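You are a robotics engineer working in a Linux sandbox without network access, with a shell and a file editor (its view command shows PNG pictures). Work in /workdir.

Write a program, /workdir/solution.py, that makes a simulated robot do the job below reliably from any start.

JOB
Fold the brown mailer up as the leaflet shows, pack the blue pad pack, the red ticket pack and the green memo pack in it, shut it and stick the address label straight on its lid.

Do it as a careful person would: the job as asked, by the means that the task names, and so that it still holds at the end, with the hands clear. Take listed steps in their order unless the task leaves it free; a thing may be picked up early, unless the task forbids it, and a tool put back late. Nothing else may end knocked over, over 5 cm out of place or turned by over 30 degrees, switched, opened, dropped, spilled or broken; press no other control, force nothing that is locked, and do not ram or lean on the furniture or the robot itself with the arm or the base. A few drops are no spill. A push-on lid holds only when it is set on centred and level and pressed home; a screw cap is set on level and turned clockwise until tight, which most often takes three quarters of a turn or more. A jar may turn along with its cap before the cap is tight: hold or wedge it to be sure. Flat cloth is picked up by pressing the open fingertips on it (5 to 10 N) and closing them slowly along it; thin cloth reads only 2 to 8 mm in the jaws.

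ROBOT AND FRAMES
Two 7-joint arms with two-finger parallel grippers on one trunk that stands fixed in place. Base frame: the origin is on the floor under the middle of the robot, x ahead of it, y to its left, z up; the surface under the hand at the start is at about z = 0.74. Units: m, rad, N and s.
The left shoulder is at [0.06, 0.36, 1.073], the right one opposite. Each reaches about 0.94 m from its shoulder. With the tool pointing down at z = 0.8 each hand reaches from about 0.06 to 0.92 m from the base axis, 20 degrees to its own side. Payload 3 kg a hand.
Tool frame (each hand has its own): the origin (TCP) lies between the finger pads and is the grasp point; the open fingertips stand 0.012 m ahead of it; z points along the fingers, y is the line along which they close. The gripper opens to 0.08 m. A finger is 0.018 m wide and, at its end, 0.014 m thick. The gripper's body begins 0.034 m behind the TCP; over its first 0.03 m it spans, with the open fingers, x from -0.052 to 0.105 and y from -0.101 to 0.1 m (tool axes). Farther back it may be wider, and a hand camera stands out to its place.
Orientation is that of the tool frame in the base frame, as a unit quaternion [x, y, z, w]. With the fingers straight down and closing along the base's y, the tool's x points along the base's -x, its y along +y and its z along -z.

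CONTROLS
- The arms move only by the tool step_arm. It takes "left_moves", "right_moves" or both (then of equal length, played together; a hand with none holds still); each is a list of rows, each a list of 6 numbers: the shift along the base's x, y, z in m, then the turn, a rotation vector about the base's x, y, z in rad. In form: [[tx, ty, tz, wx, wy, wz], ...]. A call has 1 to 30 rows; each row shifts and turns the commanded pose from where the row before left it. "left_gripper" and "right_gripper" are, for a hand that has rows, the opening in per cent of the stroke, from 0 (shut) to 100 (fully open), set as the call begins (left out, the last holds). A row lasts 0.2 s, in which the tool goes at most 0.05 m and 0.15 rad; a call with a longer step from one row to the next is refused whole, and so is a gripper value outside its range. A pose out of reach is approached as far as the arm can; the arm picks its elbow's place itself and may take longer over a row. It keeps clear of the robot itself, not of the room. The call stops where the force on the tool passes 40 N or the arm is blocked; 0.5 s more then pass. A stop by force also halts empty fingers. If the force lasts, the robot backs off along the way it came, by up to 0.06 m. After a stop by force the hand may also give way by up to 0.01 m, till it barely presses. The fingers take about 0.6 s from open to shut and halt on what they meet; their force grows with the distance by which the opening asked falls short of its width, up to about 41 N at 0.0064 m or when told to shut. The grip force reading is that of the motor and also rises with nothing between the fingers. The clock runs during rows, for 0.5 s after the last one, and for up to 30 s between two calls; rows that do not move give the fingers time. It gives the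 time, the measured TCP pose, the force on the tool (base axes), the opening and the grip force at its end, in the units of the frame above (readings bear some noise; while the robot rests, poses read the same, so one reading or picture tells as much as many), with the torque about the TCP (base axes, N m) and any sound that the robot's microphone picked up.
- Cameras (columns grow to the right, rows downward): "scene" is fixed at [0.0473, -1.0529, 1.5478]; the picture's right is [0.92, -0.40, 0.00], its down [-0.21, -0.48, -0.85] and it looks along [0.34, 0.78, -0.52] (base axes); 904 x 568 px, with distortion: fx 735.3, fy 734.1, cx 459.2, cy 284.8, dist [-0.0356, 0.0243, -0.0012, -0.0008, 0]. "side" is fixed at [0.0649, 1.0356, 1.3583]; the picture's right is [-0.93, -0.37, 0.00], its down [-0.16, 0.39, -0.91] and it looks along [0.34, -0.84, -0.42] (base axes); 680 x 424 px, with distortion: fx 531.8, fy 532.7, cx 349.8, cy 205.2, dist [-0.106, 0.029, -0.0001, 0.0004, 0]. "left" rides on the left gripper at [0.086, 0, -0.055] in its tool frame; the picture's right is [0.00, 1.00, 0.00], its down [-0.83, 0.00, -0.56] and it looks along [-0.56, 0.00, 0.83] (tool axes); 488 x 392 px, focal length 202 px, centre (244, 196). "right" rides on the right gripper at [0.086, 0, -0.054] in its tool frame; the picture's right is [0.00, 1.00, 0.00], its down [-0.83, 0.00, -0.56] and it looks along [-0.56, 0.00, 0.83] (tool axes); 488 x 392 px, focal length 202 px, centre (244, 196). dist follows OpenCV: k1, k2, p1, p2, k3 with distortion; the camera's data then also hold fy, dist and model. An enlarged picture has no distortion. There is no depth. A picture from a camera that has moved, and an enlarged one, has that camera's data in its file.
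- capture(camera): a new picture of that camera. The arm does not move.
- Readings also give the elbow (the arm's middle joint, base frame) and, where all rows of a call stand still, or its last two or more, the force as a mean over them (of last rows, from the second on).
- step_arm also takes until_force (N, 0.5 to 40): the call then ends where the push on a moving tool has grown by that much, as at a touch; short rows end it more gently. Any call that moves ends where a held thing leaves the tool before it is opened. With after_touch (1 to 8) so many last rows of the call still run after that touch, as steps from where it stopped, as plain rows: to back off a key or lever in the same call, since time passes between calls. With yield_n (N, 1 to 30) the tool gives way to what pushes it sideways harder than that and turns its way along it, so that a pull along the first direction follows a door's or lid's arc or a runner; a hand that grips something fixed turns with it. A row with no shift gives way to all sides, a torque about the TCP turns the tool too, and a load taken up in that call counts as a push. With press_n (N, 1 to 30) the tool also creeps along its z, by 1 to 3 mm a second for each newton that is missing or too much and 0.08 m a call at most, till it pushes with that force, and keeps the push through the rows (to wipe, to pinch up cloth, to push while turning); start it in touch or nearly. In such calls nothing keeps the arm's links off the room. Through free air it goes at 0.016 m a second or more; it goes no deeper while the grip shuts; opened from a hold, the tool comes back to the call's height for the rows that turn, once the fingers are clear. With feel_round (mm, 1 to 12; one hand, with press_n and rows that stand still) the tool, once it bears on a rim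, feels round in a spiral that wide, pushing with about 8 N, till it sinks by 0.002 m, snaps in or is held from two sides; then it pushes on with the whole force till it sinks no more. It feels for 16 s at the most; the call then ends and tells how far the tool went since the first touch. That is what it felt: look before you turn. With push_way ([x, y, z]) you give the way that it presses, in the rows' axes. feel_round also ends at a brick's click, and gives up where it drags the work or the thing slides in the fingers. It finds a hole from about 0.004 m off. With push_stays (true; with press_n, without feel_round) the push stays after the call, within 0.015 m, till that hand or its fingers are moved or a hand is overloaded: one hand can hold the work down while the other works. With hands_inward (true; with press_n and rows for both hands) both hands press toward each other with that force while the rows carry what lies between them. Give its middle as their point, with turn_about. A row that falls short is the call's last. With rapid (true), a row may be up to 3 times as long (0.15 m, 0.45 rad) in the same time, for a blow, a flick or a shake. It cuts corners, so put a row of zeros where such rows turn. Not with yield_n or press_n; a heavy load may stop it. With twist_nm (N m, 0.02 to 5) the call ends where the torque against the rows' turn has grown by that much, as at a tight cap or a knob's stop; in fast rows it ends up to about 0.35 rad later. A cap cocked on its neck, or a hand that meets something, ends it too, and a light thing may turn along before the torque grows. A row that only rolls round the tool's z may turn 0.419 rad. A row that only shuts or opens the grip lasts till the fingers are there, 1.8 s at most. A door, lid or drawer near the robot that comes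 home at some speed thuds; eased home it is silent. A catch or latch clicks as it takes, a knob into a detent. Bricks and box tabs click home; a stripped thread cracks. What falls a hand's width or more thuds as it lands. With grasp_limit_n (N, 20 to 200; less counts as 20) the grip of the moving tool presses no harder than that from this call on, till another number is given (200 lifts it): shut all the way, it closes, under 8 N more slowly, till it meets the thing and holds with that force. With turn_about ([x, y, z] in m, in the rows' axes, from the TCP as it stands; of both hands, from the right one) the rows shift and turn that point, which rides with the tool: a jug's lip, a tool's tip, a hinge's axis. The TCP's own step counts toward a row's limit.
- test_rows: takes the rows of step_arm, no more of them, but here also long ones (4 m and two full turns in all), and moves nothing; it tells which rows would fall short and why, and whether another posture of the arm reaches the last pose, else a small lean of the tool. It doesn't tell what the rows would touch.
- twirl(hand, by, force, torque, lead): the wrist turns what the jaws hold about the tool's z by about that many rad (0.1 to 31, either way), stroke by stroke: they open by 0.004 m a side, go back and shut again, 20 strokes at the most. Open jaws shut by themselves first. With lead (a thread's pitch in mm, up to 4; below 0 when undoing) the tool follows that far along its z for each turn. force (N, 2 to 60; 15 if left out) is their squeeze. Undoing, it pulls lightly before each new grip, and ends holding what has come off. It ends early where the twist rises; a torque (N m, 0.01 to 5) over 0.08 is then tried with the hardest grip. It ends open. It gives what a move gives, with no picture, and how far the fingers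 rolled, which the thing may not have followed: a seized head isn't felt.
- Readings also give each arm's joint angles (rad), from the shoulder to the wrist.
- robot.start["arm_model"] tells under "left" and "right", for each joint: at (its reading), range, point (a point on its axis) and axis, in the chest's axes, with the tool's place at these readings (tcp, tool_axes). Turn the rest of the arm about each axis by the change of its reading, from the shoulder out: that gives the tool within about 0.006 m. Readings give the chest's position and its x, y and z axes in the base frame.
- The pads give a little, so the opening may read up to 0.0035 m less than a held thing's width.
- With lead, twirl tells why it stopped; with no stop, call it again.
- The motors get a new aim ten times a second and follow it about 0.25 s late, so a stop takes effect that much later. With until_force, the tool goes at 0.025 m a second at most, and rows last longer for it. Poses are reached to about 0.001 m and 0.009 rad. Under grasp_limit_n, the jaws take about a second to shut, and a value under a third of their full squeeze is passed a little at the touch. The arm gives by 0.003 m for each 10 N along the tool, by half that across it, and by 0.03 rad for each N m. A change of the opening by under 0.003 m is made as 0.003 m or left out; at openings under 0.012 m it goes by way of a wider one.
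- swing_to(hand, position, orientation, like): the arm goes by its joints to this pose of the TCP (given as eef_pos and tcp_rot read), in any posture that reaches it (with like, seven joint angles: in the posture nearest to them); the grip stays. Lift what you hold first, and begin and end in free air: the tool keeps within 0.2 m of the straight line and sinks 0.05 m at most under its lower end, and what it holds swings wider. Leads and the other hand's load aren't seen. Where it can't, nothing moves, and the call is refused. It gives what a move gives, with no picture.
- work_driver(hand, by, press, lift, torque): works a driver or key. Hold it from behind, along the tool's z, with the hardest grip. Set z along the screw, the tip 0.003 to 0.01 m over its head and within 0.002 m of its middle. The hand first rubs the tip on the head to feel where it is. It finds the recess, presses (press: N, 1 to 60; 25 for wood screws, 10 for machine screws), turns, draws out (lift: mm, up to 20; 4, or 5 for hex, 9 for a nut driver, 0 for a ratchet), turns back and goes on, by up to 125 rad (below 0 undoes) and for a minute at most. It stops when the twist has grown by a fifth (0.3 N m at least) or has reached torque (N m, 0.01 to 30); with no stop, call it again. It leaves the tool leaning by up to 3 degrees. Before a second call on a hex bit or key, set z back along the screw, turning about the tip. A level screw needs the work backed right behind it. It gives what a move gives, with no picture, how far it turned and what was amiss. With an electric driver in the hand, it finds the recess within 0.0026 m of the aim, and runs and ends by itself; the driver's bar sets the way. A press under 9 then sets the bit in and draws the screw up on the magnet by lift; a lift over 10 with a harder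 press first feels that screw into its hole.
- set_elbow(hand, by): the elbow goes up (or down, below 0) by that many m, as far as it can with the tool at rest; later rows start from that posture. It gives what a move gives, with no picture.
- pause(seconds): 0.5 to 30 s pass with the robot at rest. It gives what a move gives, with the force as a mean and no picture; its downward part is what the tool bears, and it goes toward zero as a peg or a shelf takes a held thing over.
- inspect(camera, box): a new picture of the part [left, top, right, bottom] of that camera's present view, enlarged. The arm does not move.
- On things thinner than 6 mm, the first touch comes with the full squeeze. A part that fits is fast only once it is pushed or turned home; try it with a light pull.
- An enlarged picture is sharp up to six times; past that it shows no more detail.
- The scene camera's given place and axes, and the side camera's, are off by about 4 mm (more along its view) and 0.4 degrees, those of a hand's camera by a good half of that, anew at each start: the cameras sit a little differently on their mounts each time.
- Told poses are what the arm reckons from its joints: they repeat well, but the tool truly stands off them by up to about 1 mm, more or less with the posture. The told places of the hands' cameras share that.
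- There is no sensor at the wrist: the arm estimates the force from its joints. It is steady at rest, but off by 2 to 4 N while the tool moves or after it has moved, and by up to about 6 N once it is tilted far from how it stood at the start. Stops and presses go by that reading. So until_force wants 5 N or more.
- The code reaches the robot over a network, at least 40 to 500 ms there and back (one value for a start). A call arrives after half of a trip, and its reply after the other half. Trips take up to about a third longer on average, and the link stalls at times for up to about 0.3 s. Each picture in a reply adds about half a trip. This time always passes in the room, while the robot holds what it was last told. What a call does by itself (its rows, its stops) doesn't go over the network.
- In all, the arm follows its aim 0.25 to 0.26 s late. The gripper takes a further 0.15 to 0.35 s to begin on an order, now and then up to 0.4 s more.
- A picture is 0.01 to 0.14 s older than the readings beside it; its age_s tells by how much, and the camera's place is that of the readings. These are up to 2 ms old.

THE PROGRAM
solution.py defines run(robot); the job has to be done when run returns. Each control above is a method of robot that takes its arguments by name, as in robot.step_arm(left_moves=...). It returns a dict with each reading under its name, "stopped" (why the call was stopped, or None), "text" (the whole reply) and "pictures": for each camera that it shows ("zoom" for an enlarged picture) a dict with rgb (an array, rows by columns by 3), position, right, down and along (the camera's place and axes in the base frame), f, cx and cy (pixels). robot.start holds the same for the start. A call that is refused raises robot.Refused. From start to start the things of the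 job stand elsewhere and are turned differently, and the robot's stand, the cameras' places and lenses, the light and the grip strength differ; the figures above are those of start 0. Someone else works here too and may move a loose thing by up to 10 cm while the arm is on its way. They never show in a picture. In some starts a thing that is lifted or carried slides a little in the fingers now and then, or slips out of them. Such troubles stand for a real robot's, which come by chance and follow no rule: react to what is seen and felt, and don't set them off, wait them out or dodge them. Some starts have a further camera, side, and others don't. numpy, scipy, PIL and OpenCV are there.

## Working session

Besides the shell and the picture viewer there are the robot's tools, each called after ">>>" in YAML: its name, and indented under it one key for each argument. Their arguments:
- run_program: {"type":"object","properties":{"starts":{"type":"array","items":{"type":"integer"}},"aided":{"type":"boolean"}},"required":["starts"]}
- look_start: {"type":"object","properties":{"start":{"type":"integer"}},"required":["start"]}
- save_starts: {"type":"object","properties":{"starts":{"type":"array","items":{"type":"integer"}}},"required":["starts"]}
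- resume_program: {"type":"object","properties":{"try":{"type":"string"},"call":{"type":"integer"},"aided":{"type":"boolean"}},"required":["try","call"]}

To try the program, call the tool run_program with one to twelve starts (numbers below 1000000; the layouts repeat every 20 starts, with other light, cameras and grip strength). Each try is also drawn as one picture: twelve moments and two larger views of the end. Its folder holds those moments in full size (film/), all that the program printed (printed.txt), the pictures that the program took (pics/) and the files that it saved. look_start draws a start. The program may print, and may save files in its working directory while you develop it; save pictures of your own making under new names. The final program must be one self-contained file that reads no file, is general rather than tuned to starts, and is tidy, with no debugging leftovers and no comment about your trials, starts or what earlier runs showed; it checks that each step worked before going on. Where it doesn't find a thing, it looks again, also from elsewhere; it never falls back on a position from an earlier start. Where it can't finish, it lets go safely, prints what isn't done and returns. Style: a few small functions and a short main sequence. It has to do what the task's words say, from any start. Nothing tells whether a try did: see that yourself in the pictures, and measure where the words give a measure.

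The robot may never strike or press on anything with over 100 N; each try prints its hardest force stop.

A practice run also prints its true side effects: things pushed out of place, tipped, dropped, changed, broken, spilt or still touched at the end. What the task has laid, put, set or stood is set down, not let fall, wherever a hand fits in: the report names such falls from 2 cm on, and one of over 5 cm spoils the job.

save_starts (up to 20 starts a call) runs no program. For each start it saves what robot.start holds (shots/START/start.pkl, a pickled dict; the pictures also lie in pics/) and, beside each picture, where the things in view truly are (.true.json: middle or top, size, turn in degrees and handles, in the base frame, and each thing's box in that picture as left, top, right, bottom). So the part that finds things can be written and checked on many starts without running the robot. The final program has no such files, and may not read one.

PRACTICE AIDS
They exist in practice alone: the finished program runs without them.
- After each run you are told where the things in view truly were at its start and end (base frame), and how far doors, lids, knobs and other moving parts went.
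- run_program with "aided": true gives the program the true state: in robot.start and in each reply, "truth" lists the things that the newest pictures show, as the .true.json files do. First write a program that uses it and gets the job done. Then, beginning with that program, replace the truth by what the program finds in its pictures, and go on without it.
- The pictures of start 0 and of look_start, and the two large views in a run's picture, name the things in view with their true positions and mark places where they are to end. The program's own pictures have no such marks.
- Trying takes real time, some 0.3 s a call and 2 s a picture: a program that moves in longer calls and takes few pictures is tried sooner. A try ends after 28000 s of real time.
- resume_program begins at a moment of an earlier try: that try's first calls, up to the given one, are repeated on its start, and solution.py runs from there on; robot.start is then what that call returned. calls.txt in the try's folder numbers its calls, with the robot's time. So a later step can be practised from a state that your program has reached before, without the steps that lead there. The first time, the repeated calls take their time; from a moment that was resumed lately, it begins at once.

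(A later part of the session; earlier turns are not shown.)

```bash
cd /workdir && cat src/c.py | sed -n 400,700p
```

```text
    def at(fold, tilt, height=42, du=0, dv=0):
        behind = arc(U, hand.out, fold)
        thick = 9 / np.cos(np.radians(tilt)) + max(0, 60 - height) * np.tan(np.radians(tilt)) * (fold < 90)
        point = (BASE_U + du) * U + (EAR_V + dv) * hand.out + height * H + 38 * arc(hand.out, -U, fold)
        point += behind * (MID + np.abs(behind) @ (thick, 6.75, 0))
        x = arc(-U, -H, tilt)
        fingers = turned(lean(-U, tilt), x * hand.sign * 18 * np.clip(1.5 - fold / 60, 0.3, 1))
        return box.tool(point, fingers, x, (0, -42.75 * hand.sign, 12))

    hand.travel(at(0, 40, 70, -25, 20), 72)
    hand.go(at(0, 40, 49, -10, 20), at(0, 40, 49, 20, 20), at(0, 40, 49, 20), step=10)
    hand.go(at(0, 40, 48), at(15, 40, 47), at(30, 38, 45), at(45, 36, 44), at(60, 33), at(75, 28),
            at(90, 25, 40, 2), at(105, 25, 38, 4), at(120, 25, 38, 7), at(135, 28, 38, 10),
            at(145, 30, 38, 13), at(153, 30, 38, 16), step=8, wait=25)
    hand.go(*[at(fold, 25, 40, 5) for fold in (130, 110, 90, 75)], at(75, 20, 100, -20), step=20)


def on_side(hand, outer, top, inner, reach):
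    """A point on the outside of the inner wall, for these three folds of the side."""
    crease = (BASE_V * hand.out + MID * H + WALL * arc(hand.out, H, outer)
              + WALL_TOP * arc(hand.out, H, outer + top))
    return on_panel(crease, hand.out, outer + top + inner, reach)


def raise_side(hand, box):
    """The holder tips the mailer to let a finger under the side, which then stands it up and bends it in."""
    holder, out = hand.other, hand.out

    def under(point, tilt, depth):
        return box.tool(point + 25 * U, lean(out, tilt), out, (-9, 0, depth))

    def against(folds, reach, tilt, yaw=90, u=0, opened=False):
        fingers = lean(out, tilt)
        x = turned(arc(out, -H, tilt), -hand.sign * yaw * fingers)
        finger = (-38.75 * hand.sign, 6.75) if opened else ()
        return box.frame @ resting(on_side(hand, *folds, reach) + u * U, arc(out, H, sum(folds) - 90),
                                   fingers, x, *finger)

    level, far = holder.aim, BASE_V if box.state[f'{holder.name} top'] > 45 else 230
    tip = about(-far * out, hand.sign * np.degrees(28 / (230 + far)) * U)
    hand.travel(under(on_side(hand, 0, 0, 0, 90) + 28 * H, 20, -6), 0)
    holder.go(box.frame @ tip @ np.linalg.inv(box.frame) @ level, step=6, wait=2)
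    hand.go(under(on_side(hand, 0, 0, 0, 68) + 28 * H, 20, -6), under(on_side(hand, 7, 7, 6, 67), 24, -6), step=6)
    holder.go(level, step=4)
    hand.go(*[under(on_side(hand, outer, 7, 6, 67), 30, -6) for outer in range(12, 37, 6)],
            *[under(on_side(hand, outer, 7, 6, 67), 19 + 0.3 * outer, 0) for outer in range(42, 61, 6)], step=10)
    hand.go(against((70, 7, 6), 54, 28, 0, 20),
            *[against((76, 7, 6), 52, 25, yaw) for yaw in (20, 40, 60, 75, 90)], step=10)
    hand.go(against((76, 7, 6), 52, 25, opened=True), wait=0)
    hand.grip(64)
    hand.go(*[against((outer, top, 9), 50, 25, opened=True)
              for outer, top in ((84, 8), (90, 12), (90, 30), (90, 45), (90, 58))],
            *[against((90, top, 10), 46, 20, u=7, opened=True) for top in (70, 82, 92)], step=8)
    for top, inner, tilt in ((105, 12, 12), (108, 25, 5), (108, 38, -3)):
        point = on_side(hand, 90, top, inner, 40)
        opening = (85 - point @ out) / np.cos(np.radians(tilt))
        hand.go(box.tool(point + 7 * U, lean(out, tilt), -U, (0, -hand.sign * opening / 2, 12)), step=6)
        hand.grip(opening)


def lock_side(hand, box):
    """Squeeze the inner wall down between the fingers and press its tab home with the palm.

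    Shut fingers steer the tab over the slot, but only loose ones let it sink in.
    """
    def astride(tilt, opening, height, depth):
        point = 7 * U + 85 * hand.out + height * H
        return box.tool(point, lean(hand.out, tilt), -U, (0, hand.sign * opening / 2, depth))

    clicks = hand.bench.clicks
    hand.go(astride(-13, 34, 50, -6), step=6)
    for opening, grip in ((28, 28), (22, 22), (19, 0)):
        hand.go(astride(-13, opening, 50, -6), grip=grip, step=2, wait=3)
    for force in (22, 26, 28, 30, 30):
        hand.go(astride(0, 10, 32, 12), grip=0, step=6, wait=5)
        hand.go(wait=8, press_n=force)
        hand.go(grip=13, wait=12, press_n=force)
        hand.reckon()
        if hand.bench.clicks > clicks:
            break
    hand.go(astride(0, 10, 42, 12), grip=40, step=6, wait=3)
    locked = hand.bench.rehearsing or hand.bench.clicks > clicks
    for fold in ('outer', 'top', 'inner'):
        (box.fix if locked else box.expect)(f'{hand.name} {fold}', 90 if locked else 55)
    hand.go(box.tool(80 * hand.out + 130 * H, -H, -U))
    hand.bench.check(locked, f'the {hand.name} side wall did not lock')


def on_lid(back, reach, off=0):
    """A point `reach` up the lid, which leans back by `back`, and `off` its middle toward the inside."""
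    return 52.6 * U + 72.4 * H + reach * arc(H, U, back) + off * arc(-U, H, back)


def on_tuck(back, tuck_back, reach, off=0):
    return on_lid(back, LID) + reach * arc(H, U, tuck_back) + off * arc(-U, H, tuck_back)


def fold_wing(hand, box):
    """Sweep the wing in with one finger; the lid gives way backward as it goes."""
    def at(fold, back, side_tilt=0, tilt=-10, height=52, reach=48):
        behind = arc(U, hand.out, fold)
        point = on_lid(back, height) + WING_V * hand.out
        across = reach * arc(hand.out, -U, fold) + behind * (MID + np.abs(behind) @ (9, 6.75, 0))
        x = arc(-U, H, tilt)
        fingers = turned(lean(U, tilt), x * hand.sign * side_tilt)
        return box.tool(point + turned(across, back * V), fingers, x, (0, -42.75 * hand.sign, 12))

    hand.travel(at(-12, 12, 25, 18, 45, 100), 72, height=270)
    hand.go(at(-20, 15, 25, 18, 40, 52), step=15)
    hand.go(at(0, 0, 25, 16, 40), at(10, -5, 25, 14, 40), at(22, -5, 25, 12, 40), at(35, -3, 25, 8, 40),
            at(50, 0, 25, 0, 42), at(65, 3, 25, -6, 44), at(80, 6, 25, -10, 46), at(95, 9, 22, -10, 48),
            at(110, 12, 12, -10, 50), at(125, 16, 4), at(137, 20), at(145.5, 24), step=8, wait=8)
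    hand.go(at(135, 16), at(120, 10, 6, -8), at(100, 8, 15, -5), at(75, 8, 25, 0), at(70, 8, 25, 0, 52, 100), step=20)


def open_lid(hand, box):
    """Take the tuck and lay the lid back, clear of the packs' way; the upright tuck is folded by that."""
    def at(back, tuck_back, reach=46):
        return box.tool(on_tuck(back, tuck_back, reach) + 25 * hand.out, lean(U, tuck_back), hand.out)

    start = 90 - box.state['back'] - box.state['lid']
    hand.travel(at(start, start - box.state['tuck'], 80), 60, height=270)
    hand.go(at(start, start - box.state['tuck']), step=15)
    hand.grip(0)
    hand.bench.check(hand.holds(0.5, 6), 'missed the tuck')
    hand.go(*[at(back, -back / 10) for back in (*range(10, 91, 10), 97, 104)], step=12, wait=4)
    hand.go(*[at(back, 2 - back / 10) for back in (95, 85, 75, 65)], step=15)
    hand.grip(60)
    hand.go(at(65, -4, 110), step=20)


def nudge_wing(hand, box):
    """Tip the wing of the open lid inward, in case it has been brushed outward, where it would catch on the rim."""
    def at(v):
        return box.tool(on_lid(90 - box.state['back'] - box.state['lid'], 45, 45) + v * hand.out, -H, -U)

    hand.travel(at(112), 0, height=230)
    hand.go(at(62), at(85), step=6)
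    hand.go(at(112))


def lower_lid(hand, box):
    """Push the lid forward from behind, so that the wings go in."""
    def at(back, reach=84):
        point = on_lid(back, reach, -MID) + 35 * hand.out
        return box.tool(point, lean(U, np.clip(back / 3, 0, 16)), -U, (9, 0, 12))

    hand.travel(box.tool(182 * U + 35 * hand.out + 100 * H, -H, -U), 0, height=230)
    hand.go(*map(at, range(80, -77, -12)), step=15, wait=3)
    hand.go(*map(at, (-60, -45, -30, -15)), at(-10, 125), step=15)


def tuck_in(hand, box):
    """With one finger on the lid and one on the tuck, steer the tuck behind the front wall and shut the lid."""
    def at(point, tilt, y=-29):
        return box.tool(point + 15 * hand.out, lean(-U, tilt), hand.out, (0, hand.sign * y, 12))

    def bent(lid, tuck, tilt):
        return at(on_tuck(-lid, -lid - tuck, 43, -MID), tilt)

    hand.travel(bent(10, 50, 0), 58, height=240)
    hand.go(bent(24, 58, 0), bent(34, 62, 4), bent(40, 68, 8), bent(43, 80, 14), bent(45, 92, 18),
            bent(47, 104, 18), bent(50, 115, 18), bent(55, 116, 18), bent(60, 115, 18), step=8)
    hand.go(at(-42 * U + 80 * H, 12), at(-47 * U + 80 * H, 6), at(-54 * U + 79 * H, 0), step=4, turn=3)
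    hand.go(at(4 * U + 79 * H, 0, 40), grip=80, step=6, wait=3)
    hand.go(at(4 * U + 72 * H, 0, 40), step=2, wait=4)
    hand.rise(40)


# ------------------------------------------------------------- packs and label

def pack_grip(frame, pack, up, along, tilt):
    """Fingers across the pack toward its end `along`, with the hand leaning that way by `tilt`."""
    return frame @ tool(pack.off_middle * along + (PACK_GRIP + up) * H, lean(along, tilt), along)


def check_held(hand, pack):
    hand.bench.check(hand.holds(pack.width - 6, pack.width + 3), f'the {pack.name} is not in the fingers')


def fetch(hand, pack, along, tilt):
    def at(up):
        return pack_grip(pack.frame, pack, up, along, tilt)

    approach(hand, pack, lambda: at(37), pack.width + 14, height=230)
    hand.go(at(0), step=8)
    hand.go(grip=0, wait=7, grasp_limit_n=20)
    hand.go(at(30), step=10)
    check_held(hand, pack)


def set_down(hand, pack, along, tilt, place):
    pack.state.update(place)
    hand.travel(pack_grip(pack.frame, pack, 30, along, tilt), height=0)
    check_held(hand, pack)
    hand.go(pack_grip(pack.frame, pack, 1, along, tilt), step=5, until_force=12)
    hand.grip(pack.width + 14)
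    hand.rise(50)


def stow(hand, box, pack, floor, tilt):
    """Lower the held pack to `floor`; where the fingers don't fit so far down, slant it to let its far end rest."""
    rise = (LOWEST_TIP - PACK_GRIP - floor) / (pack.length / 2 + pack.off_middle)
    slant = about(-pack.length / 2 * hand.out, np.clip(np.degrees(np.arcsin(rise)), 0, tilt + 16) * hand.sign * U)

    def at(height, aside=0):
        return pack_grip(box.frame @ rigid(aside * hand.out + height * H) @ slant, pack, 0, hand.out, tilt)

    hand.travel(at(30, 215), height=0)
    hand.go(at(90 + floor / 1.5, 175), at(90 + floor / 1.5), step=20)
    check_held(hand, pack)
    hand.go(at(floor + 1), step=5, until_force=18)
    hand.bench.check(hand.aim[2, 3] < at(floor + 25)[2, 3], f'the {pack.name} does not go in')
    hand.grip(pack.width + 8)
    hand.go(at(110), step=12)
    pack.put(box.frame @ rigid(floor * H, 90 * H))


def corner_grip(frame, shift, pitch=28, roll=0):
    """The label's front right corner between the fingers, which come from the right."""
    fingers = turned(lean(-V, 90 - pitch), roll * V)
    return frame @ tool(LABEL_CORNER + shift - 9 * fingers, fingers, turned(-U, roll * V))


def peel(hand, label):
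    """Peel the label from a corner; pulled by its middle it would lift the feeder."""
    approach(hand, label, lambda: corner_grip(label.frame, (-12, -32, 12)), 26, height=170)
    hand.go(corner_grip(label.frame, (0, -26, 0)), corner_grip(label.frame, (0, 0, -6)), step=6, wait=2)
    hand.go(grip=0, wait=7, grasp_limit_n=200)
    way = (((0, 0, -1), 8), ((0, 1, 4), 16), ((1, 3, 10), 22), ((3, 6, 18), 25), ((5, 11, 30), 25),
           ((8, 17, 45), 25), ((10, 22, 85), 25))
    hand.go(*[corner_grip(label.frame, shift, roll=roll) for shift, roll in way], step=3, turn=4.5)
    hand.go(corner_grip(label.frame, (0, 22, 110)), step=15)
    hand.reckon()


def label_spot(box):
    return box.frame @ rigid(RIM * H - 20 * V)


def straighten_label(hand, label, box):
    """See how the label hangs over the lid and turn it straight; returns the frame for the grip.

    This has to come before the label touches the lid, where it begins to stick.
    """
    bench, frame = hand.bench, label_spot(box)
    hand.other.travel(frame @ tool(85 * V + 115 * H, -H, V), 80)
    wanted = frame @ rigid(HOVER)
    for _ in range(0 if bench.rehearsing else 4):
        hanging = Thing(label.name, label.colour, label.panels)
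        hanging.put(wanted)
        hanging.state['slope'] = 33
        hanging.slack.update(z=3, pitch=4, slope=5)
        bench.check(bench.recognise(hanging, [hand.other.view()]), 'the label is not in the fingers')
        found = rigid((*hanging.place[:2], wanted[2, 3]), hanging.state['yaw'] * H)
        shift, turn = twist(found, wanted)
        if np.linalg.norm(shift) < 3 and abs(turn[2]) < 0.8:
            break
        frame = wanted @ np.linalg.inv(found) @ frame
        hand.go(corner_grip(frame, HOVER), step=5)
    return frame


def lay_label(hand, frame):
    """Lower the held label until its free end lies on the lid."""
    hand.go(corner_grip(frame, (0, 6.7, 34)), corner_grip(frame, (0, 6.7, 26)), corner_grip(frame, (0, 2, 10)),
            corner_grip(frame, (0, 0.5, 4), 45), step=2, turn=4.5, wait=2)


def tack_label(hand, spot):
    """Dab the label's free part down and keep a finger on it."""
    def at(u, v, up=0):
        return spot @ tool((u, v, up), lean(hand.out, 30), hand.out, (9, 0, 12))

    hand.travel(at(16, 50, 36), 0, height=170)
    for u, v in ((16, 34), (-16, 34)):
        hand.touch(at(u, v), force=7)
        hand.rise(10)
    hand.touch(at(0, 26), force=7)
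    hand.press(10)


def leave_label(hand, frame):
    hand.grip(8)
    hand.go(*[corner_grip(frame, (0, v, up), 45) for v, up in ((-5, 10), (-14, 19), (-35, 42))], step=3)
    hand.go(corner_grip(frame, (0, -120, 130), 45))


def smooth_label(hand, spot):
    hand.travel(spot @ tool(45 * H, -H, -U))
    for opening in (50, 19, 0):
        hand.grip(opening)
        for u in (20, 0, -20):
            hand.touch(spot @ tool(u * U, -H, -U), above=10, force=7)
            hand.rise(14)
```

```bash
cd /workdir && cat src/a.py
```

```text
"""Fold a mailer up, pack it, shut it and label it.

Lengths are in mm and angles in degrees, and heights count from the table top.
Poses are 4x4 matrices. Each thing has its own axes U, V and H (up); the
mailer's U points from its front wall to its lid, and its V to the left.
"""
from copy import copy

import cv2
import numpy as np
from scipy.spatial.distance import cdist
from scipy.spatial.transform import Rotation

U, V, H = np.eye(3)
TABLE = 740 * H


class Trouble(Exception):
    """A step did not go as it should."""


# ---------------------------------------------------------------- geometry

def unit(vector):
    return vector / np.linalg.norm(vector)


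def arc(first, second, angle):
    """The direction that lies at `angle` from `first` toward `second`."""
    return first * np.cos(np.radians(angle)) + second * np.sin(np.radians(angle))


def rigid(origin=(0, 0, 0), turn=(0, 0, 0)):
    pose = np.eye(4)
    pose[:3, :3] = cv2.Rodrigues(np.radians(turn, dtype=float))[0]
    pose[:3, 3] = origin
    return pose


def about(point, turn):
    """The rotation by the vector `turn` about `point`."""
    return rigid(point, turn) @ rigid(np.negative(point))


def placed(pose, points):
    return points @ pose[:3, :3].T + pose[:3, 3]


def turned(vector, turn):
    return placed(rigid(turn=turn), vector)


def lean(toward, angle):
    """The direction of fingers that point down while the hand leans `toward` by `angle`."""
    return -arc(H, toward, angle)


def tool(point, z, x, at=(0, 0, 12)):
    """The tool pose with axes z and x that has the tool's point `at` on `point`."""
    x = unit(x - z * (x @ z))
    pose = rigid(point)
    pose[:3, :3] = np.c_[x, np.cross(z, x), z]
    return pose @ rigid(np.negative(at))


def twist(start, end):
    """The shift and the turn that lead from one pose to another."""
    turn = Rotation.from_matrix(end[:3, :3] @ start[:3, :3].T).as_rotvec(degrees=True)
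    return end[:3, 3] - start[:3, 3], turn


def moved(pose, shift=(0, 0, 0), turn=(0, 0, 0)):
    return rigid(shift) @ about(pose[:3, 3], turn) @ pose


def steps_between(start, end, step, turn_step):
    shift, turn = twist(start, end)
    count = int(max(np.linalg.norm(shift) / step, np.linalg.norm(turn) / turn_step)) + 1
    return count, shift / count, turn / count


def traced(path):
    """Closely spaced poses along a path."""
    poses = []
    for start, end in zip(path, path[1:]):
        count, shift, turn = steps_between(start, end, 15, 3)
        poses += [moved(start, k * shift, k * turn) for k in range(1, count + 1)]
    return poses


def oblong(u0, u1, v0, v1):
    return [(u0, v0), (u1, v0), (u1, v1), (u0, v1)]


def prism(outline, bottom, top):
    return np.array([(u, v, h) for h in (bottom, top) for u, v in outline], float)


# ------------------------------------------------------------------ things

CARD = 3.0
MID = CARD / 2
BASE_U, BASE_V = 51.6, 83.2
WALL, WALL_TOP, LID = 71.0, 6.7, 99.9
EAR_V, WING_V = 80.0, 72.0
RIM = 74.0
PACK_HEIGHT, PACK_GRIP = 16.0, 8.0
LOWEST_TIP = 38.0
LABEL_HEIGHT = 75.5
FRONT_CREASE = -BASE_U * U + MID * H
BACK_CREASE = BASE_U * U + MID * H
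LABEL_CORNER = -23 * U - 17 * V
HOVER = 6.7 * V + 48 * H
FEEDER = prism(oblong(-30, 113, -59, 59), -LABEL_HEIGHT, 0)


def mailer_panels():
    """name: (parent, point on the crease, axis of the crease, corners) of the flat blank."""
    tuck_half = [(222.4, 67.5), (266.5, 67.5), (276.5, 64.8), (283.8, 57.5), (286.5, 47.5)]
    ear = [(55.2, 80), (55.2, 127), (104.3, 127), (119, 101), (119.6, 80)]
    wing = [(125, 72), (127, 88), (134, 105), (149, 123), (169, 133.5), (194, 133.5), (215, 72)]
    panels = {
        'base': (None, U, U, oblong(-BASE_U, BASE_U, -BASE_V, BASE_V)),
        'front': ('base', -BASE_U * U, V, oblong(-122.4, -BASE_U, -80, 80)),
        'back': ('base', BASE_U * U, -V, oblong(BASE_U, 122.5, -80, 80)),
        'lid': ('back', 122.5 * U, -V, oblong(122.5, 222.4, -72, 72)),
        'tuck': ('lid', 222.4 * U, -V, tuck_half + [(u, -v) for u, v in tuck_half]),
    }
    for side, sign in (('left', 1), ('right', -1)):
        for name, parent, crease, outline in (
                ('front ear', 'front', EAR_V, [(-u, v) for u, v in ear]),
                ('back ear', 'back', EAR_V, ear),
                ('wing', 'lid', WING_V, wing),
                ('outer', 'base', BASE_V, oblong(-53, 53, BASE_V, 154.3)),
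                ('top', f'{side} outer', 154.3, oblong(-49, 49, 154.3, 161)),
                ('inner', f'{side} top', 161, [(-49, 161), (49, 161), (45, 230), (-45, 230)])):
            panels[f'{side} {name}'] = (parent, sign * crease * V, sign * U,
                                        [(u, sign * v) for u, v in outline])
    return {name: (parent, crease + MID * H, axis, prism(outline, 0, CARD))
            for name, (parent, crease, axis, outline) in panels.items()}


LABEL_PANELS = {'slope': (None, LABEL_CORNER, -U, prism(oblong(-30, 30, -40, 40), 0, 0.2))}


class Thing:
    """A thing of one colour, made of convex panels that may hinge on each other.

    `state` holds its place, its pitch about the back crease and each panel's fold;
    `slack` tells how far these may drift between two looks.
    """

    def __init__(self, name, colour, panels):
        self.name, self.colour, self.panels = name, colour, panels
        self.state = dict.fromkeys(['x', 'y', 'z', 'yaw', 'pitch', *panels], 0.0)
        self.slack = {'x': 10, 'y': 10, 'yaw': 5}
        self.fresh = []

    @property
    def frame(self):
        state = self.state
        return (rigid((state['x'], state['y'], state['z']), state['yaw'] * H)
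                @ about(BASE_U * U, state['pitch'] * V))

    @property
    def place(self):
        return np.array([self.state[key] for key in ('x', 'y', 'yaw')])

    def put(self, frame):
        """Take the thing to lie flat in this frame."""
        self.state.update(zip('xyz', frame[:3, 3]), yaw=np.degrees(np.arctan2(frame[1, 0], frame[0, 0])))

    def expect(self, fold, angle):
        """Note a fold that is being made, for the next look to measure."""
        self.state[fold], self.slack[fold] = angle, 3
        self.fresh = [*self.fresh, fold]

    def fix(self, fold, angle):
        self.state[fold] = angle
        self.slack.pop(fold, None)

    def tool(self, *where):
        return self.frame @ tool(*where)

    def solids(self, frame):
        poses, solids = {None: frame}, []
        for name, (parent, crease, axis, corners) in self.panels.items():
            fold = self.state[name]
            poses[name] = poses[parent] @ about(crease, fold * axis) if fold else poses[parent]
            solids.append(placed(poses[name], corners))
        return solids


class Pack(Thing):
    def __init__(self, name, colour, length, width):
        top = prism(oblong(-length / 2, length / 2, -width / 2, width / 2), PACK_HEIGHT - 0.2, PACK_HEIGHT)
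        super().__init__(name, colour, {'top': (None, U, U, top)})
        self.length, self.width = length, width
        self.off_middle = length - 85


# ------------------------------------------------------------------ vision

ZOOM = 2
FARTHEST = 680


def log_colours(rgb):
    image = cv2.resize(rgb, None, fx=ZOOM, fy=ZOOM, interpolation=cv2.INTER_CUBIC)
    return np.log(cv2.GaussianBlur(image.astype(np.float32), (0, 0), 1.2) + 4)


def table_colour(rgb):
    logs = log_colours(rgb)
    red, blue = logs[..., 0] - logs[..., 1], logs[..., 2] - logs[..., 1]
    return np.median(logs[(red < -0.08) & (blue < 0) & (blue > -0.4)], axis=0)


def grown(mask, size):
    return cv2.dilate(mask.astype(np.uint8), np.ones((size, size), np.uint8)) > 0


def shrunk(mask, size):
    return ~grown(~mask, size)


class View:
    """A picture, sorted into colours by how they differ from the table's.

    `mount` is the camera's error on its mount: three shifts and three turns.
    What the solids `hiding` cover counts as no colour.
    """

    def __init__(self, picture, table, mount, hiding=()):
        self.eye = 1000 * np.array(picture['position']) - TABLE
        self.axes = np.array([picture[axis] for axis in ('right', 'down', 'along')])
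        self.focus = ZOOM * picture['f']
        self.centre = ZOOM * np.array([picture['cx'], picture['cy']]) - 0.5
        self.mount = mount
        logs = log_colours(picture['rgb']) - table
        light = logs[..., 1]
        red, blue = logs[..., 0] - light, logs[..., 2] - light
        grey = np.hypot(red - 0.22, blue - 0.18) < 0.15
        like_table = (np.hypot(red, blue) < 0.2) & (blue < 0.12)
        glare = light > max(np.median(np.r_[light[like_table], 0]), 0) + 0.33
        self.masks = {
            'table': grown(shrunk(like_table & ~glare, 5), 5),
            'brown': np.hypot(red - 0.43, blue + 0.14) < 0.12,
            'blue': blue > 0.33,
            'red': (red > 0.65) & (blue > -0.1),
            'green': (blue < np.where(glare, 0.03, -0.25)) & (red < 0.1),
            'white': shrunk(grown(grey & (light > 0.25), 9), 9),
            'dark': grey & (light < 0.1),
        }
        hidden = np.zeros(light.shape, np.uint8)
        for solid in hiding:
            cv2.fillConvexPoly(hidden, cv2.convexHull(self.project(self.seen(solid)).astype(np.int32)), 1)
        self.masks = {colour: mask & ~grown(hidden, 9) for colour, mask in self.masks.items()}

    def seen(self, points):
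        """The points in the camera's axes."""
        return ((points - self.eye) @ self.axes.T - self.mount[:3]) @ rigid(turn=self.mount[3:])[:3, :3]

    def project(self, seen):
        return self.centre + self.focus * seen[..., :2] / np.maximum(seen[..., 2:], 5)

    def shows(self, colour, points):
        mask = np.pad(self.masks[colour], 1)
        pixels = np.clip(self.project(self.seen(points)) + 1.5, 0, np.array(mask.shape[::-1]) - 1).astype(int)
        return mask[pixels[..., 1], pixels[..., 0]]

    def patch(self, pack):
        """The convex patch of the pack's colour, across its print, where the pack is expected."""
        mask = grown(shrunk(self.masks[pack.colour], 3), 3)
        parts = cv2.connectedComponents(mask.astype(np.uint8))[1]
        pixels = np.argwhere(mask)[:, ::-1]
        numbers = parts[mask]
        pixels = pixels[np.isin(numbers, numbers[self.beyond(pixels, pack.solids(pack.frame)) < 2])]
        patch = np.zeros(mask.shape, np.uint8)
        if len(pixels):
            cv2.fillConvexPoly(patch, cv2.convexHull(pixels.astype(np.int32)), 1)
        return patch > 0

    def outline(self, thing):
        """Pixels, in the thing's neighbourhood, where its colour borders on a background that hides nothing."""
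        inside, outside, border = self.masks[thing.colour], self.masks['table'], 1
        if thing.colour == 'brown':
            border = 7
        elif thing.colour == 'white':
            outside = grown(outside | self.masks['dark'] | self.masks['brown'], 5) & ~inside
        else:
            outside = ~self.patch(thing)
        pixels = np.argwhere(~outside & grown(outside, 3) & grown(inside, border))[:, ::-1].astype(float)
        pixels = pixels[self.beyond(pixels, thing.solids(thing.frame)) < 150]
        return pixels[::len(pixels) // 700 + 1]

    def beyond(self, pixels, solids):
        """How far each pixel lies outside the solids' silhouette, in pixels or, close up, in 0.6 mm."""
        distances = []
        for solid in map(self.seen, solids):
            corners = self.project(solid)
            hull = cv2.convexHull(corners.astype(np.float32), returnPoints=False)[:, 0]
            corners, play = corners[hull], np.hypot(1, 0.6 * self.focus / np.maximum(solid[hull, 2:], 30))
            normals = (np.roll(corners, -1, axis=0) - corners) @ [[0, -1], [1, 0]]
            normals /= (np.linalg.norm(normals, axis=1, keepdims=True) + 1e-9) * (play + np.roll(play, -1)) / 2
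            distances.append((normals @ pixels.T - (normals * corners).sum(1)[:, None]).max(0))
        return np.min(distances, axis=0)


def probes(solids):
    """Points spread through the solids."""
    points = np.concatenate([solid.mean(0) + share * (solid - solid.mean(0))
                             for solid in solids for share in (0.85, 0.55, 0.2)])
    return points[::2 * (len(points) // 120) + 1]


def search(thing, views, places):
    """Put the thing at the one of the places that best matches the views."""
    marks = [(thing.colour, probes(thing.solids(np.eye(4))))]
    if thing.colour == 'white':
        marks.append(('dark', prism(oblong(45, 100, -45, 45), -15, 0)))
    yaws = np.arange(-90, 90, 7.5)
    scores = np.zeros((len(yaws), len(places)))
    for score, yaw in zip(scores, yaws):
        for colour, points in marks:
            points = places[:, None] + turned(points, yaw * H) + thing.state['z'] * H
            for view in views:
                score += view.shows(colour, points).mean(1) - view.shows('table', points).mean(1)
    turn, place = np.unravel_index(scores.argmax(), scores.shape)
    thing.state.update(x=places[place, 0], y=places[place, 1], yaw=yaws[turn])


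def settle(misfit, knobs):
    """Robust least squares over knobs (container, key, expected spread)."""
    start = np.array([values[key] for values, key, _ in knobs], float)
    spreads = np.array([spread for _, _, spread in knobs])

    def misfit_at(change):
        for (values, key, _), value in zip(knobs, start + change * spreads):
            values[key] = value
        return misfit()

    change, nudges = np.zeros(len(knobs)), np.eye(len(knobs))
    for scale in (16, 16, 8, 8, 4, 4, 3, 2, 2, 2):
        errors = misfit_at(change)
        slopes = np.array([misfit_at(change + 1e-3 * nudge) - errors for nudge in nudges]) / 1e-3
        weighted = slopes * (scale / (scale ** 2 + errors ** 2)) ** 2
        change -= np.linalg.solve(weighted @ slopes.T + nudges, weighted @ errors + change)
    return misfit_at(change)


def fit(thing, views, mounts=()):
    """Fit the thing's silhouette to the views; returns the share of its outline that agrees.

    Fresh folds may lie anywhere; where the views can't tell, they stay as expected.
    """
    outlines = [view.outline(thing) for view in views]
    blur, expected = [0.0], dict(thing.state)

    def misfit():
        solids = thing.solids(thing.frame)
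        return np.concatenate([view.beyond(pixels, solids) - blur[0]
                               for view, pixels in zip(views, outlines)])

    def cost(fold, angle):
        thing.state[fold] = angle
        points = probes(thing.solids(thing.frame))
        over_table = sum(view.shows('table', points).sum() for view in views)
        return np.minimum(np.abs(misfit()) / 10, 1).sum() + 6 * over_table + abs(angle - expected[fold]) / 8

    spreads = {**thing.slack, **dict.fromkeys(thing.fresh, 12)}
    knobs = [(thing.state, key, spread) for key, spread in spreads.items()] + [(blur, 0, 0.3)]
    knobs += [(mount, i, 2.5 if i < 3 else 0.3) for mount in mounts for i in range(6)]
    for _ in range(3):
        before = thing.place
        for fold in thing.fresh:
            thing.state[fold] = min(expected[fold] + np.arange(-100, 101, 10), key=lambda angle: cost(fold, angle))
        errors = np.abs(settle(misfit, knobs))
        if np.abs(thing.place - before).max() < 5:
            break
    return (errors < 3).sum() / max((errors < 25).sum(), 60)


def showing(thing, views):
    """How much of the thing shows its colour, less what shows bare table, in the best view."""
    points = probes(thing.solids(thing.frame))
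    return max(view.shows(thing.colour, points).mean() - view.shows('table', points).mean() for view in views)


# ------------------------------------------------------- room on the table

CELL = 5
GRID = np.moveaxis(np.mgrid[100:1100:CELL, -700:700:CELL, :1][..., 0], 0, -1)
TALL = 140


def cells(points):
    index = np.rint((points[..., :2] - GRID[0, 0, :2]) / CELL).astype(int)
    return np.clip(index[..., 0], 0, GRID.shape[0] - 1), np.clip(index[..., 1], 0, GRID.shape[1] - 1)


def footprint(solids):
    mask = np.zeros(GRID.shape[:2], np.uint8)
    for solid in solids:
        cv2.fillConvexPoly(mask, cv2.convexHull(np.column_stack(cells(solid)[::-1]).astype(np.int32)), 1)
    return mask > 0


def distances_to(mask):
    """Each cell's distance from the mask, below zero within it."""
    outside, inside = (cv2.distanceTransform(part.astype(np.uint8), cv2.DIST_L2, 5) for part in (~mask, mask))
    return CELL * np.clip(outside - inside, -100, 100)


def bare_table(views):
    seen = np.any([view.shows('table', GRID) for view in views], axis=0)
    count, parts = cv2.connectedComponents(grown(shrunk(seen, 3), 3).astype(np.uint8))
    sizes = np.bincount(parts.ravel(), minlength=2)
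    return (parts > 0) & (sizes[parts] > 300)


def thinned(balls):
    """One ball (x, y, z, radius) for each small cube of space."""
    return balls[np.unique(np.rint(balls / 12), axis=0, return_index=True)[1]]


def filled(solids):
    """Balls of no size all through the solids."""
    points = np.concatenate([(solid + share * (solid[:, None] - solid)).reshape(-1, 3)
                             for solid in solids for share in (0, 0.2, 0.4)])
    return thinned(np.c_[points, np.zeros(len(points))])


def spread_over(places, points):
    """A thing's points for each of the places (x, y, yaw)."""
    spots = (places[:, :1] + 1j * places[:, 1:2]
             + (points[:, 0] + 1j * points[:, 1]) * np.exp(1j * np.radians(places[:, 2:])))
    return np.stack(np.broadcast_arrays(spots.real, spots.imag, points[:, 2]), -1)


def below(balls, top):
    return thinned(balls[balls[:, 2] - balls[:, 3] < top] * (1, 1, 0, 1))


def lack(mask, balls, top, places, wanted):
    """For each place, how much the balls that reach below `top` lack of the wanted distance from the mask."""
    balls = below(balls, top)
    found = distances_to(mask)[cells(spread_over(places, balls))] - balls[:, 3]
    return wanted - found.min(1, initial=wanted)


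def covered(balls, top, places):
    """The cells under the balls that reach below `top`, at any of the places."""
    balls, mask = below(balls, top), np.zeros(GRID.shape[:2], np.uint8)
    for points in spread_over(places, balls):
        for row, column, radius in zip(*cells(points), balls[:, 3]):
            cv2.circle(mask, (int(column), int(row)), round(radius / CELL), 1, -1)
    return shrunk(grown(mask, 7), 7)
```

```bash
cd /workdir && cat src/b.py
```

```text
# -------------------------------------------------------------------- arms

HAND_BALLS = np.array([(0, 0, -250, 46), (0, 0, -185, 47), (0, 0, -135, 42), (92, 0, -64, 20), (-32, 0, -63, 24)]
                      + [(0, y, z, 22) for y in (-84, -30, 30, 84) for z in (-85, -57)]
                      + [(0, y, 0, 13) for y in (-40, 0, 40)], float)
LINK_RADII = np.array([56, 45, 58, 70, 50])
ELBOW = 3
RADII = np.r_[LINK_RADII, HAND_BALLS[:, 3]]
FLANGE, WRIST_OFFSET = 207, 88
MAST = np.array([-230, 0])
PARKED = np.array([0, -0.35, 0, 2.6, 0.25, 0.85, -1.6])


class Arm:
    """An arm's kinematics, worked out for many postures at once."""

    def __init__(self, model, chest, sign):
        self.sign = sign
        self.zero, self.limits = np.array(model['at']), np.array(model['range'])
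        self.points = 1000 * (np.array(model['point']) + chest) - TABLE
        self.tcp = 1000 * (np.array(model['tcp']) + chest) - TABLE
        self.axes = np.array([unit(np.array(axis)) for axis in model['axis']])
        self.tool_axes = np.array(model['tool_axes']).T
        self.cross = np.array([np.cross(np.eye(3), axis) for axis in self.axes])

    def forward(self, joints):
        angles = (joints - self.zero)[..., None, None]
        turns = np.eye(3) + np.sin(angles) * self.cross + (1 - np.cos(angles)) * (self.cross @ self.cross)
        turn, shift = np.tile(np.eye(3), (len(joints), 1, 1)), 0
        points, axes = np.empty((2, len(joints), 7, 3))
        for i in range(7):
            points[:, i], axes[:, i] = turn @ self.points[i] + shift, turn @ self.axes[i]
            turn = turn @ turns[:, i]
            shift = points[:, i] - turn @ self.points[i]
        return turn @ self.tcp + shift, turn @ self.tool_axes, points, axes

    def toward(self, joints, pose, shoulders=None):
        """A least-motion step toward the pose, as the arm takes it; also gives the Jacobians."""
        tcp, turn, points, axes = self.forward(joints)
        error = np.c_[pose[..., :3, 3] - tcp,
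                      200 * Rotation.from_matrix(pose[..., :3, :3] @ turn.swapaxes(1, 2)).as_rotvec()]
        columns = np.concatenate([np.cross(axes, tcp[:, None] - points), 200 * axes], 2)
        jacobian = columns.swapaxes(1, 2)
        inverse = columns @ np.linalg.inv(jacobian @ columns + 10 * np.eye(6))
        change = (inverse @ error[..., None])[..., 0]
        if shoulders is not None:
            change += (np.eye(7) - inverse @ jacobian)[..., 0] * (shoulders - joints[:, 0])[:, None]
        return joints + change * np.minimum(1, 0.3 / (np.abs(change).max(1, keepdims=True) + 1e-9)), jacobian

    def postures(self, pose):
        """Postures that reach a parking pose, from one end of the shoulder's swing to the other."""
        x, y = (pose[:3, 3] - self.points[0])[:2]
        shoulders = self.axes[0, 2] * np.arctan2(y, x) + np.arange(-1.3, 1.31, 0.1)
        joints = np.tile(PARKED, (len(shoulders), 1))
        for k in range(43):
            joints = self.toward(joints, pose, shoulders if k < 40 else None)[0]
        return joints

    def follow(self, joints, pose):
        """The next postures on the way and their balls, with their margins.

        The margins are those to the joints' limits, to a singularity and to the robot's mast.
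        """
        joints, jacobian = self.toward(joints, pose)
        balls = self.balls(joints)
        to_limits = np.minimum(joints - self.limits[:, 0], self.limits[:, 1] - joints)
        to_singularity = np.linalg.svd(jacobian, compute_uv=False)[:, -1]
        to_mast = np.linalg.norm(balls[:, ELBOW, :2] - MAST, axis=1) - 190
        return joints, balls, np.c_[to_limits / 0.3, to_singularity / 50, to_mast / 60]

    def balls(self, joints):
        """The middles of the balls that fill the forearm and the hand."""
        tcp, turn, points, axes = self.forward(joints)
        wrist, elbow, bulge = points[:, 4], points[:, 3], -self.sign * axes[:, 5]
        links = [wrist + 75 * bulge, 0.7 * wrist + 0.3 * elbow + 60 * bulge,
                 0.44 * wrist + 0.56 * elbow, elbow, wrist]
        return np.concatenate([np.stack(links, 1), tcp[:, None] + HAND_BALLS[:, :3] @ turn.swapaxes(1, 2)], 1)

    def stretch(self, poses, places, least=240):
        """For each of a thing's places, how far the poses in its axes take the wrist out of easy reach."""
        flanges = poses[:, :3, 3] - FLANGE * poses[:, :3, 2]
        few = np.unique(np.rint(flanges / 20), axis=0, return_index=True)[1]
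        flanges, tcps = (spread_over(places, points[few]) for points in (flanges, poses[:, :3, 3]))
        arms = flanges - self.points[0]
        along = (arms * (tcps - flanges)).sum(2) / FLANGE
        reach = np.hypot(along, np.sqrt(np.abs((arms ** 2).sum(2) - along ** 2)) - WRIST_OFFSET)
        return np.maximum(reach.max(1) - 675, 0) + np.maximum(least - reach.min(1), 0)


def room_between(first, second):
    """The margin between two arms' balls, for each pair of their postures; the hands may come close."""
    links = len(LINK_RADII)
    gaps = cdist(first.reshape(-1, 3), second.reshape(-1, 3)).reshape(len(first), len(RADII), len(second), -1)
    gaps -= RADII[:, None, None] + RADII
    return (np.minimum(gaps[:, :links].min((1, 3)), gaps[..., :links].min((1, 3))) - 10) / 50


def gripper_solids(opening):
    """The fingers and the palm, in the tool's axes."""
    finger = np.r_[prism(oblong(-10, 10, 0, 14), -34, 13), prism(oblong(-12, 12, 0, 27), -34, -22)] + opening / 2 * V
    return finger, finger * (1, -1, 1), prism(oblong(-21, 21, -101, 101), -45, -34)


def strain(margins):
    return np.clip(1 - margins, 0, 3) ** 2


def upright(pose, share=1.0):
    """The pose turned by a share of the way to pointing straight down."""
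    axis = np.cross(pose[:3, 2], -H)
    angle = np.degrees(np.arccos(np.clip(-pose[2, 2], -1, 1)))
    return moved(pose, turn=np.clip(share, 0, 1) * angle * axis / (np.linalg.norm(axis) + 1e-9))


class Hand:
    """One hand. `aim` is its commanded pose; during a rehearsal its moves only go into the script."""

    def __init__(self, bench, name, sign):
        self.bench, self.name, self.sign, self.out = bench, name, sign, sign * V
        start = bench.robot.start
        self.arm = Arm(start['arm_model'][name], np.array(start['chest position']), sign)
        self.mount, self.table_colour = np.zeros(6), None
        self.parked = False
        self.aim = self.measured()

    @property
    def other(self):
        return self.bench.right if self is self.bench.left else self.bench.left

    def reading(self, what):
        return np.array(self.bench.readings[f'{self.name}_{what}'])

    def measured(self):
        turn = Rotation.from_quat(self.reading('tcp_rot')).as_rotvec(degrees=True)
        return rigid(1000 * self.reading('eef_pos') - TABLE, turn)

    def holds(self, least, most):
        return self.bench.rehearsing or least < 1000 * self.reading('gripper_width') < most

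    def view(self):
        picture = self.bench.robot.capture(camera=self.name)['pictures'][self.name]
        if self.table_colour is None:
            self.table_colour = table_colour(picture['rgb'])
        own = gripper_solids(1000 * self.reading('gripper_width'))
        return View(picture, self.table_colour, self.mount, [placed(self.measured(), solid) for solid in own])

    def sees(self, thing):
        return self.bench.rehearsing or showing(thing, [self.view()]) > 0.3

    def rows(self, poses, step, turn_step):
        """Rows that lead through the poses, each with the index of the pose it heads for."""
        rows = []
        for i, (start, end) in enumerate(zip([self.aim, *poses], poses)):
            count, shift, turn = steps_between(start, end, step, turn_step)
            rows += [(i, [*shift / 1000, *np.radians(turn)])] * count
        return rows

    def go(self, *poses, grip=None, step=30, turn=7, wait=1, **options):
        """Move through the poses, `step` and `turn` to a row; True if it ended at a touch."""
        poses, self.parked = poses or (self.aim,), False
        if self.bench.rehearsing:
            self.bench.script += [(self, pose, False) for pose in traced([self.aim, *poses])]
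            self.aim = poses[-1]
            return True
        self.bench.last_moved = self
        rows = self.rows(poses, step, turn) + [(len(poses) - 1, [0] * 6)] * wait
        opening = {} if grip is None else {f'{self.name}_gripper': min(grip / 0.8, 100)}
        for first in range(0, len(rows), 30):
            batch = rows[first:first + 30]
            reply = self.bench.call('step_arm', **{f'{self.name}_moves': [row for _, row in batch]},
                                    **(opening if first == 0 else {}), **options)
            if reply['stopped'] or 'out of reach' in reply['text']:
                self.aim, why = self.measured(), reply['stopped'] or 'out of reach'
                if 'as much as was asked' in why or ('force' in why and 'until_force' in options) or 'press_n' in options:
                    return True
                if 'left the tool' not in why:
                    raise Trouble(f'{self.name} hand: {why}')
                nearest = min(range(batch[0][0], batch[-1][0] + 1),
                              key=lambda i: np.linalg.norm(poses[i][:3, 3] - self.aim[:3, 3]))
                return self.go(*poses[nearest:], step=step, turn=turn, wait=wait, **options)
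        self.aim = poses[-1]
        return False

    def reckon(self):
        """Take the measured pose for the commanded one; only right in free air."""
        if not self.bench.rehearsing:
            self.aim = self.measured()

    def grip(self, opening, **options):
        self.go(grip=opening, wait=5, **options)

    def rise(self, height, step=10):
        self.go(rigid(height * H) @ self.aim, step=step)
        self.reckon()

    def touch(self, pose, above=7, force=6):
        """Come down on something that is expected at the pose."""
        self.go(rigid(above * H) @ pose, step=10)
        beyond = 0 if self.bench.rehearsing else 9
        if not self.go(rigid(-beyond * H) @ pose, step=2, wait=0, until_force=force):
            raise Trouble(f'{self.name} hand: nothing under the fingers')

    def press(self, force):
        self.go(wait=8, press_n=force, push_way=[0, 0, -1], push_stays=True)

    def heading(self, pose):
        """How far the tool's x is turned outward from the robot, on the side the wrist can turn."""
        x = upright(pose)[:3, 0]
        return (np.degrees(np.arctan2(x @ self.out, -x[0])) + 125) % 360 - 125

    def travel(self, pose, grip=None, height=200):
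        """Go up, over and down to the pose."""
        height = max(height, pose[2, 3])
        start, end = (upright(moved(p, max(height - p[2, 3], 0) * H), (height - p[2, 3]) / 200)
                      for p in (self.aim, pose))
        way = [start, end, pose]
        if abs(self.heading(start) - self.heading(end)) > 120:
            heading = (self.heading(start) + self.heading(end)) / 2
            way.insert(1, tool((start + end)[:3, 3] / 2, -H, arc(-U, self.out, heading), (0, 0, 0)))
        self.go(*way, grip=grip, step=45, turn=8)
        self.reckon()

    def park(self):
        """Stand off beside the mailer, with the camera on it."""
        point = (470, self.bench.mailer.state['y'] + 290 * self.sign, 260)
        self.travel(tool(point, lean(self.out, 12), self.out), grip=80)
        self.parked = True

    def look_down(self):
        place = self.bench.mailer.state
        self.travel(tool((place['x'] - 50, place['y'] + 190 * self.sign, 270), lean(U, 24), -U), height=290)

    def strains(self, postures, script):
        """How hard the script is from each posture, if the other hand takes its best ones whenever it is free to."""
        other = self.other
        joints = {self: postures, other: other.reading('joint angles')[None]}
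        balls = {hand: hand.arm.balls(joints[hand]) for hand in joints}
        margins = {hand: np.ones((1, 1)) for hand in joints}
        total, room = 0, np.ones((1, 1))

        def least_of_other():
            return (strain(room) + strain(margins[other]).sum(1)).min(1)

        for hand, pose, free in script:
            if free and hand is self:
                break
            if free:
                total += least_of_other()
                joints[other], margins[other], room = other.arm.postures(pose), np.ones((1, 1)), 1
            joints[hand], balls[hand], present = hand.arm.follow(joints[hand], pose)
            margins[hand] = np.minimum(margins[hand], present)
            room = np.minimum(room, room_between(balls[self], balls[other]))
        return total + least_of_other() + strain(margins[self]).sum(1)

    def take_posture(self, scripts):
        """Swing, in place, to the posture that is best for the easiest of the scripts; returns which that is."""
        postures = np.r_[self.arm.postures(self.aim), [self.reading('joint angles')]]
        strains = np.array([self.strains(postures, script) + 0.1 * rank for rank, script in enumerate(scripts)])
        sure = 0.3 * strains[:, :-3] + 0.4 * strains[:, 1:-2] + 0.3 * strains[:, 2:-1]
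        easiest, best = np.unravel_index((sure + 1e-3 * np.abs(postures[1:-2, 0])).argmin(), sure.shape)
        nearest = np.abs(postures[1:-2] - postures[-1]).max(1).argmin()
        if max(strains[easiest, -1], sure[easiest, nearest]) > sure.min() + 0.02:
            self.bench.call('swing_to', hand=self.name, like=list(postures[best + 1]),
                            position=list((self.aim[:3, 3] + TABLE) / 1000),
                            orientation=list(Rotation.from_matrix(self.aim[:3, :3]).as_quat()))
            self.reckon()
        return easiest
```

```bash
cd /workdir && ls runs/088_start24 runs/088_start24/film; sed -n '/== 8/,$p' runs/088_start24/log.txt | cut -c1-260; sed -n '368,376p' runs/088_start24/calls.txt | cut -c1-200
```

```text
runs/088_start24:
calls.txt
film
film.png
log.txt
looks.pkl
pics
printed.txt
solution.py
state0.pkl
state1.pkl
state2.pkl
state3.pkl
state4.pkl
state5.pkl
state6.pkl
state7.pkl
state8.pkl

runs/088_start24/film:
00_0s.png
01_55s.png
02_83s.png
03_124s.png
04_181s.png
05_232s.png
06_329s.png
07_417s.png
08_582s.png
09_804s.png
10_894s.png
11_1006s.png
== 8 put the packs in #303 726s cpu 48
 #305 726s locate_all brown [510.5  42.7  -6.9] q1.00 s0.71 err[-0.5  1.7  0.1] 
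 #305 726s locate_all blue [627.8 340.1  31.8] q0.86 s0.75 err[-6.2  4.1  0.8]
 #305 726s locate_all red [626.2 247.5  -0.9] q0.73 s0.83 err[-3.8  9.5  0.1]
 #305 726s locate_all green [440.2 351.7  55.6] q1.00 s0.58 err[-2.8  1.7  0.6]
  place [498. -32.   0.]
 #309 733s hold_front brown [510.1  42.7  -6.6] q1.00 s0.68 err[-0.9  1.7  0.4] 
 #316 744s action brown [497.9 -29.2   0.7] q1.00 s0.61 err[-0.1  1.8  0.7] 
 #323 759s pin_rim brown [498.1 -28.4   0.1] q1.00 s0.75 err[-0.9  2.6  0.1] 
 #328 765s put_in brown [498.1 -28.5   0.1] q1.00 s0.66 err[-0.9  1.5  0.1] 
 #328 765s put_in blue [631.1 339.1  31.4] q1.00 s0.58 err[-2.9  3.1  0.4]
 #332 773s fetch blue [634.4 337.1  31.8] q0.99 s0.75 err[0.4 1.1 0.8]
 #344 798s put_in brown [498.7 -27.5   0.1] q1.00 s0.80 err[-0.3  2.5  0.1] 
 #344 798s put_in red [625.1 242.4  -1. ] q0.99 s0.75 err[-4.9  4.4  0. ]
 #347 804s fetch red [629.4 239.3  -1.2] q1.00 s0.67 err[-0.6  1.3 -0.2]
 #350 807s fetch red [629.4 239.3  -1. ] q1.00 s0.50 err[-0.6  1.3 -0. ]
 #362 833s put_in brown [499.1 -27.3   0.2] q1.00 s0.71 err[0.1 2.7 0.2] 
 #362 833s put_in green [440.8 350.9  54.7] q1.00 s0.33 err[-2.2  0.9 -0.3]
 #366 839s fetch green [442.2 351.9  55.6] q1.00 s0.79 err[-0.8  1.9  0.6]
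   #373 stow stopped in row 1 (right hand): the force on the tool passed its limit at 40 N (the reading []
put the packs in: left hand: stopped in row 1 (right hand): the force on the tool passed its limit at 40 N (the readings are from after the stop); the commanded pose is now the measured one
 #381 872s locate_all brown [500.2 -26.6   0.1] q1.00 s0.75 err[-0.8  2.4  0.1] 
 #381 872s locate_all green [505.  -44.8 -90.2] q0.57 s0.50 err[  2.  -17.8  -1.2]
  place [462.  172.   -7.5]
 #385 879s hold_front brown [499.3 -26.7   0.2] q1.00 s0.75 err[-1.7  2.3  0.2] 
 #392 894s action brown [460.9 173.5  -7.2] q1.00 s0.82 err[-1.1  2.5 -0.2] 
 #399 910s pin_rim brown [462.3 173.7  -6.7] q1.00 s0.80 err[0.3 1.7 1.3] 
 #404 917s put_in brown [462.1 173.7  -6.4] q1.00 s0.80 err[0.1 1.7 1.6] 
 #404 917s put_in green [461.8 119.9 -95.9] q1.00 s0.50 err[ -2.2 -53.1   1.1]
   #406 fetch stopped in row 14 (left hand): the force on the tool passed its limit at 95 N (the reading []
put the packs in: left hand: stopped in row 14 (left hand): the force on the tool passed its limit at 95 N (the readings are from after the stop) (hand on the other arm); the commanded pose is now the measured one
 #414 939s locate_all brown [461.9 173.5  -7.2] q1.00 s0.86 err[-0.1  0.5  0.8] 
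 #414 939s locate_all green [463.1 122.1 -95.5] q0.92 s0.58 err[ -0.9 -51.9   1.5]
  place [ 426.  -152.     7.5]
 #417 944s hold_front brown [460.7 174.4  -7.2] q1.00 s0.86 err[-1.3  1.4  0.8] 
 #425 961s action brown [ 425.9 -150.     8. ] q1.00 s0.77 err[-1.1  2.   1. ] 
 #432 977s pin_rim brown [ 425.9 -148.8    7.8] q1.00 s0.89 err[-1.1  3.2  0.8] 
 #437 983s put_in brown [ 426.2 -148.9    8. ] q1.00 s0.89 err[-0.8  3.1  1. ] 
 #437 983s put_in green [ 422.6 -201.5  -83.1] q1.00 s0.67 err[ -6.4 -51.5  -1.1]
   #439 fetch stopped in row 14 (left hand): the force on the tool passed its limit at 52 N (the reading []
put the packs in: left hand: stopped in row 14 (left hand): the force on the tool passed its limit at 52 N (the readings are from after the stop) (hand on the other arm); the commanded pose is now the measured one
NOT DONE
368 844.3 s step_arm
369 845.9 s step_arm
370 848.1 s step_arm
371 851.7 s step_arm
372 855.8 s step_arm
373 857.3 s step_arm
374 859.1 s step_arm
375 861.3 s step_arm
376 864.5 s step_arm
```

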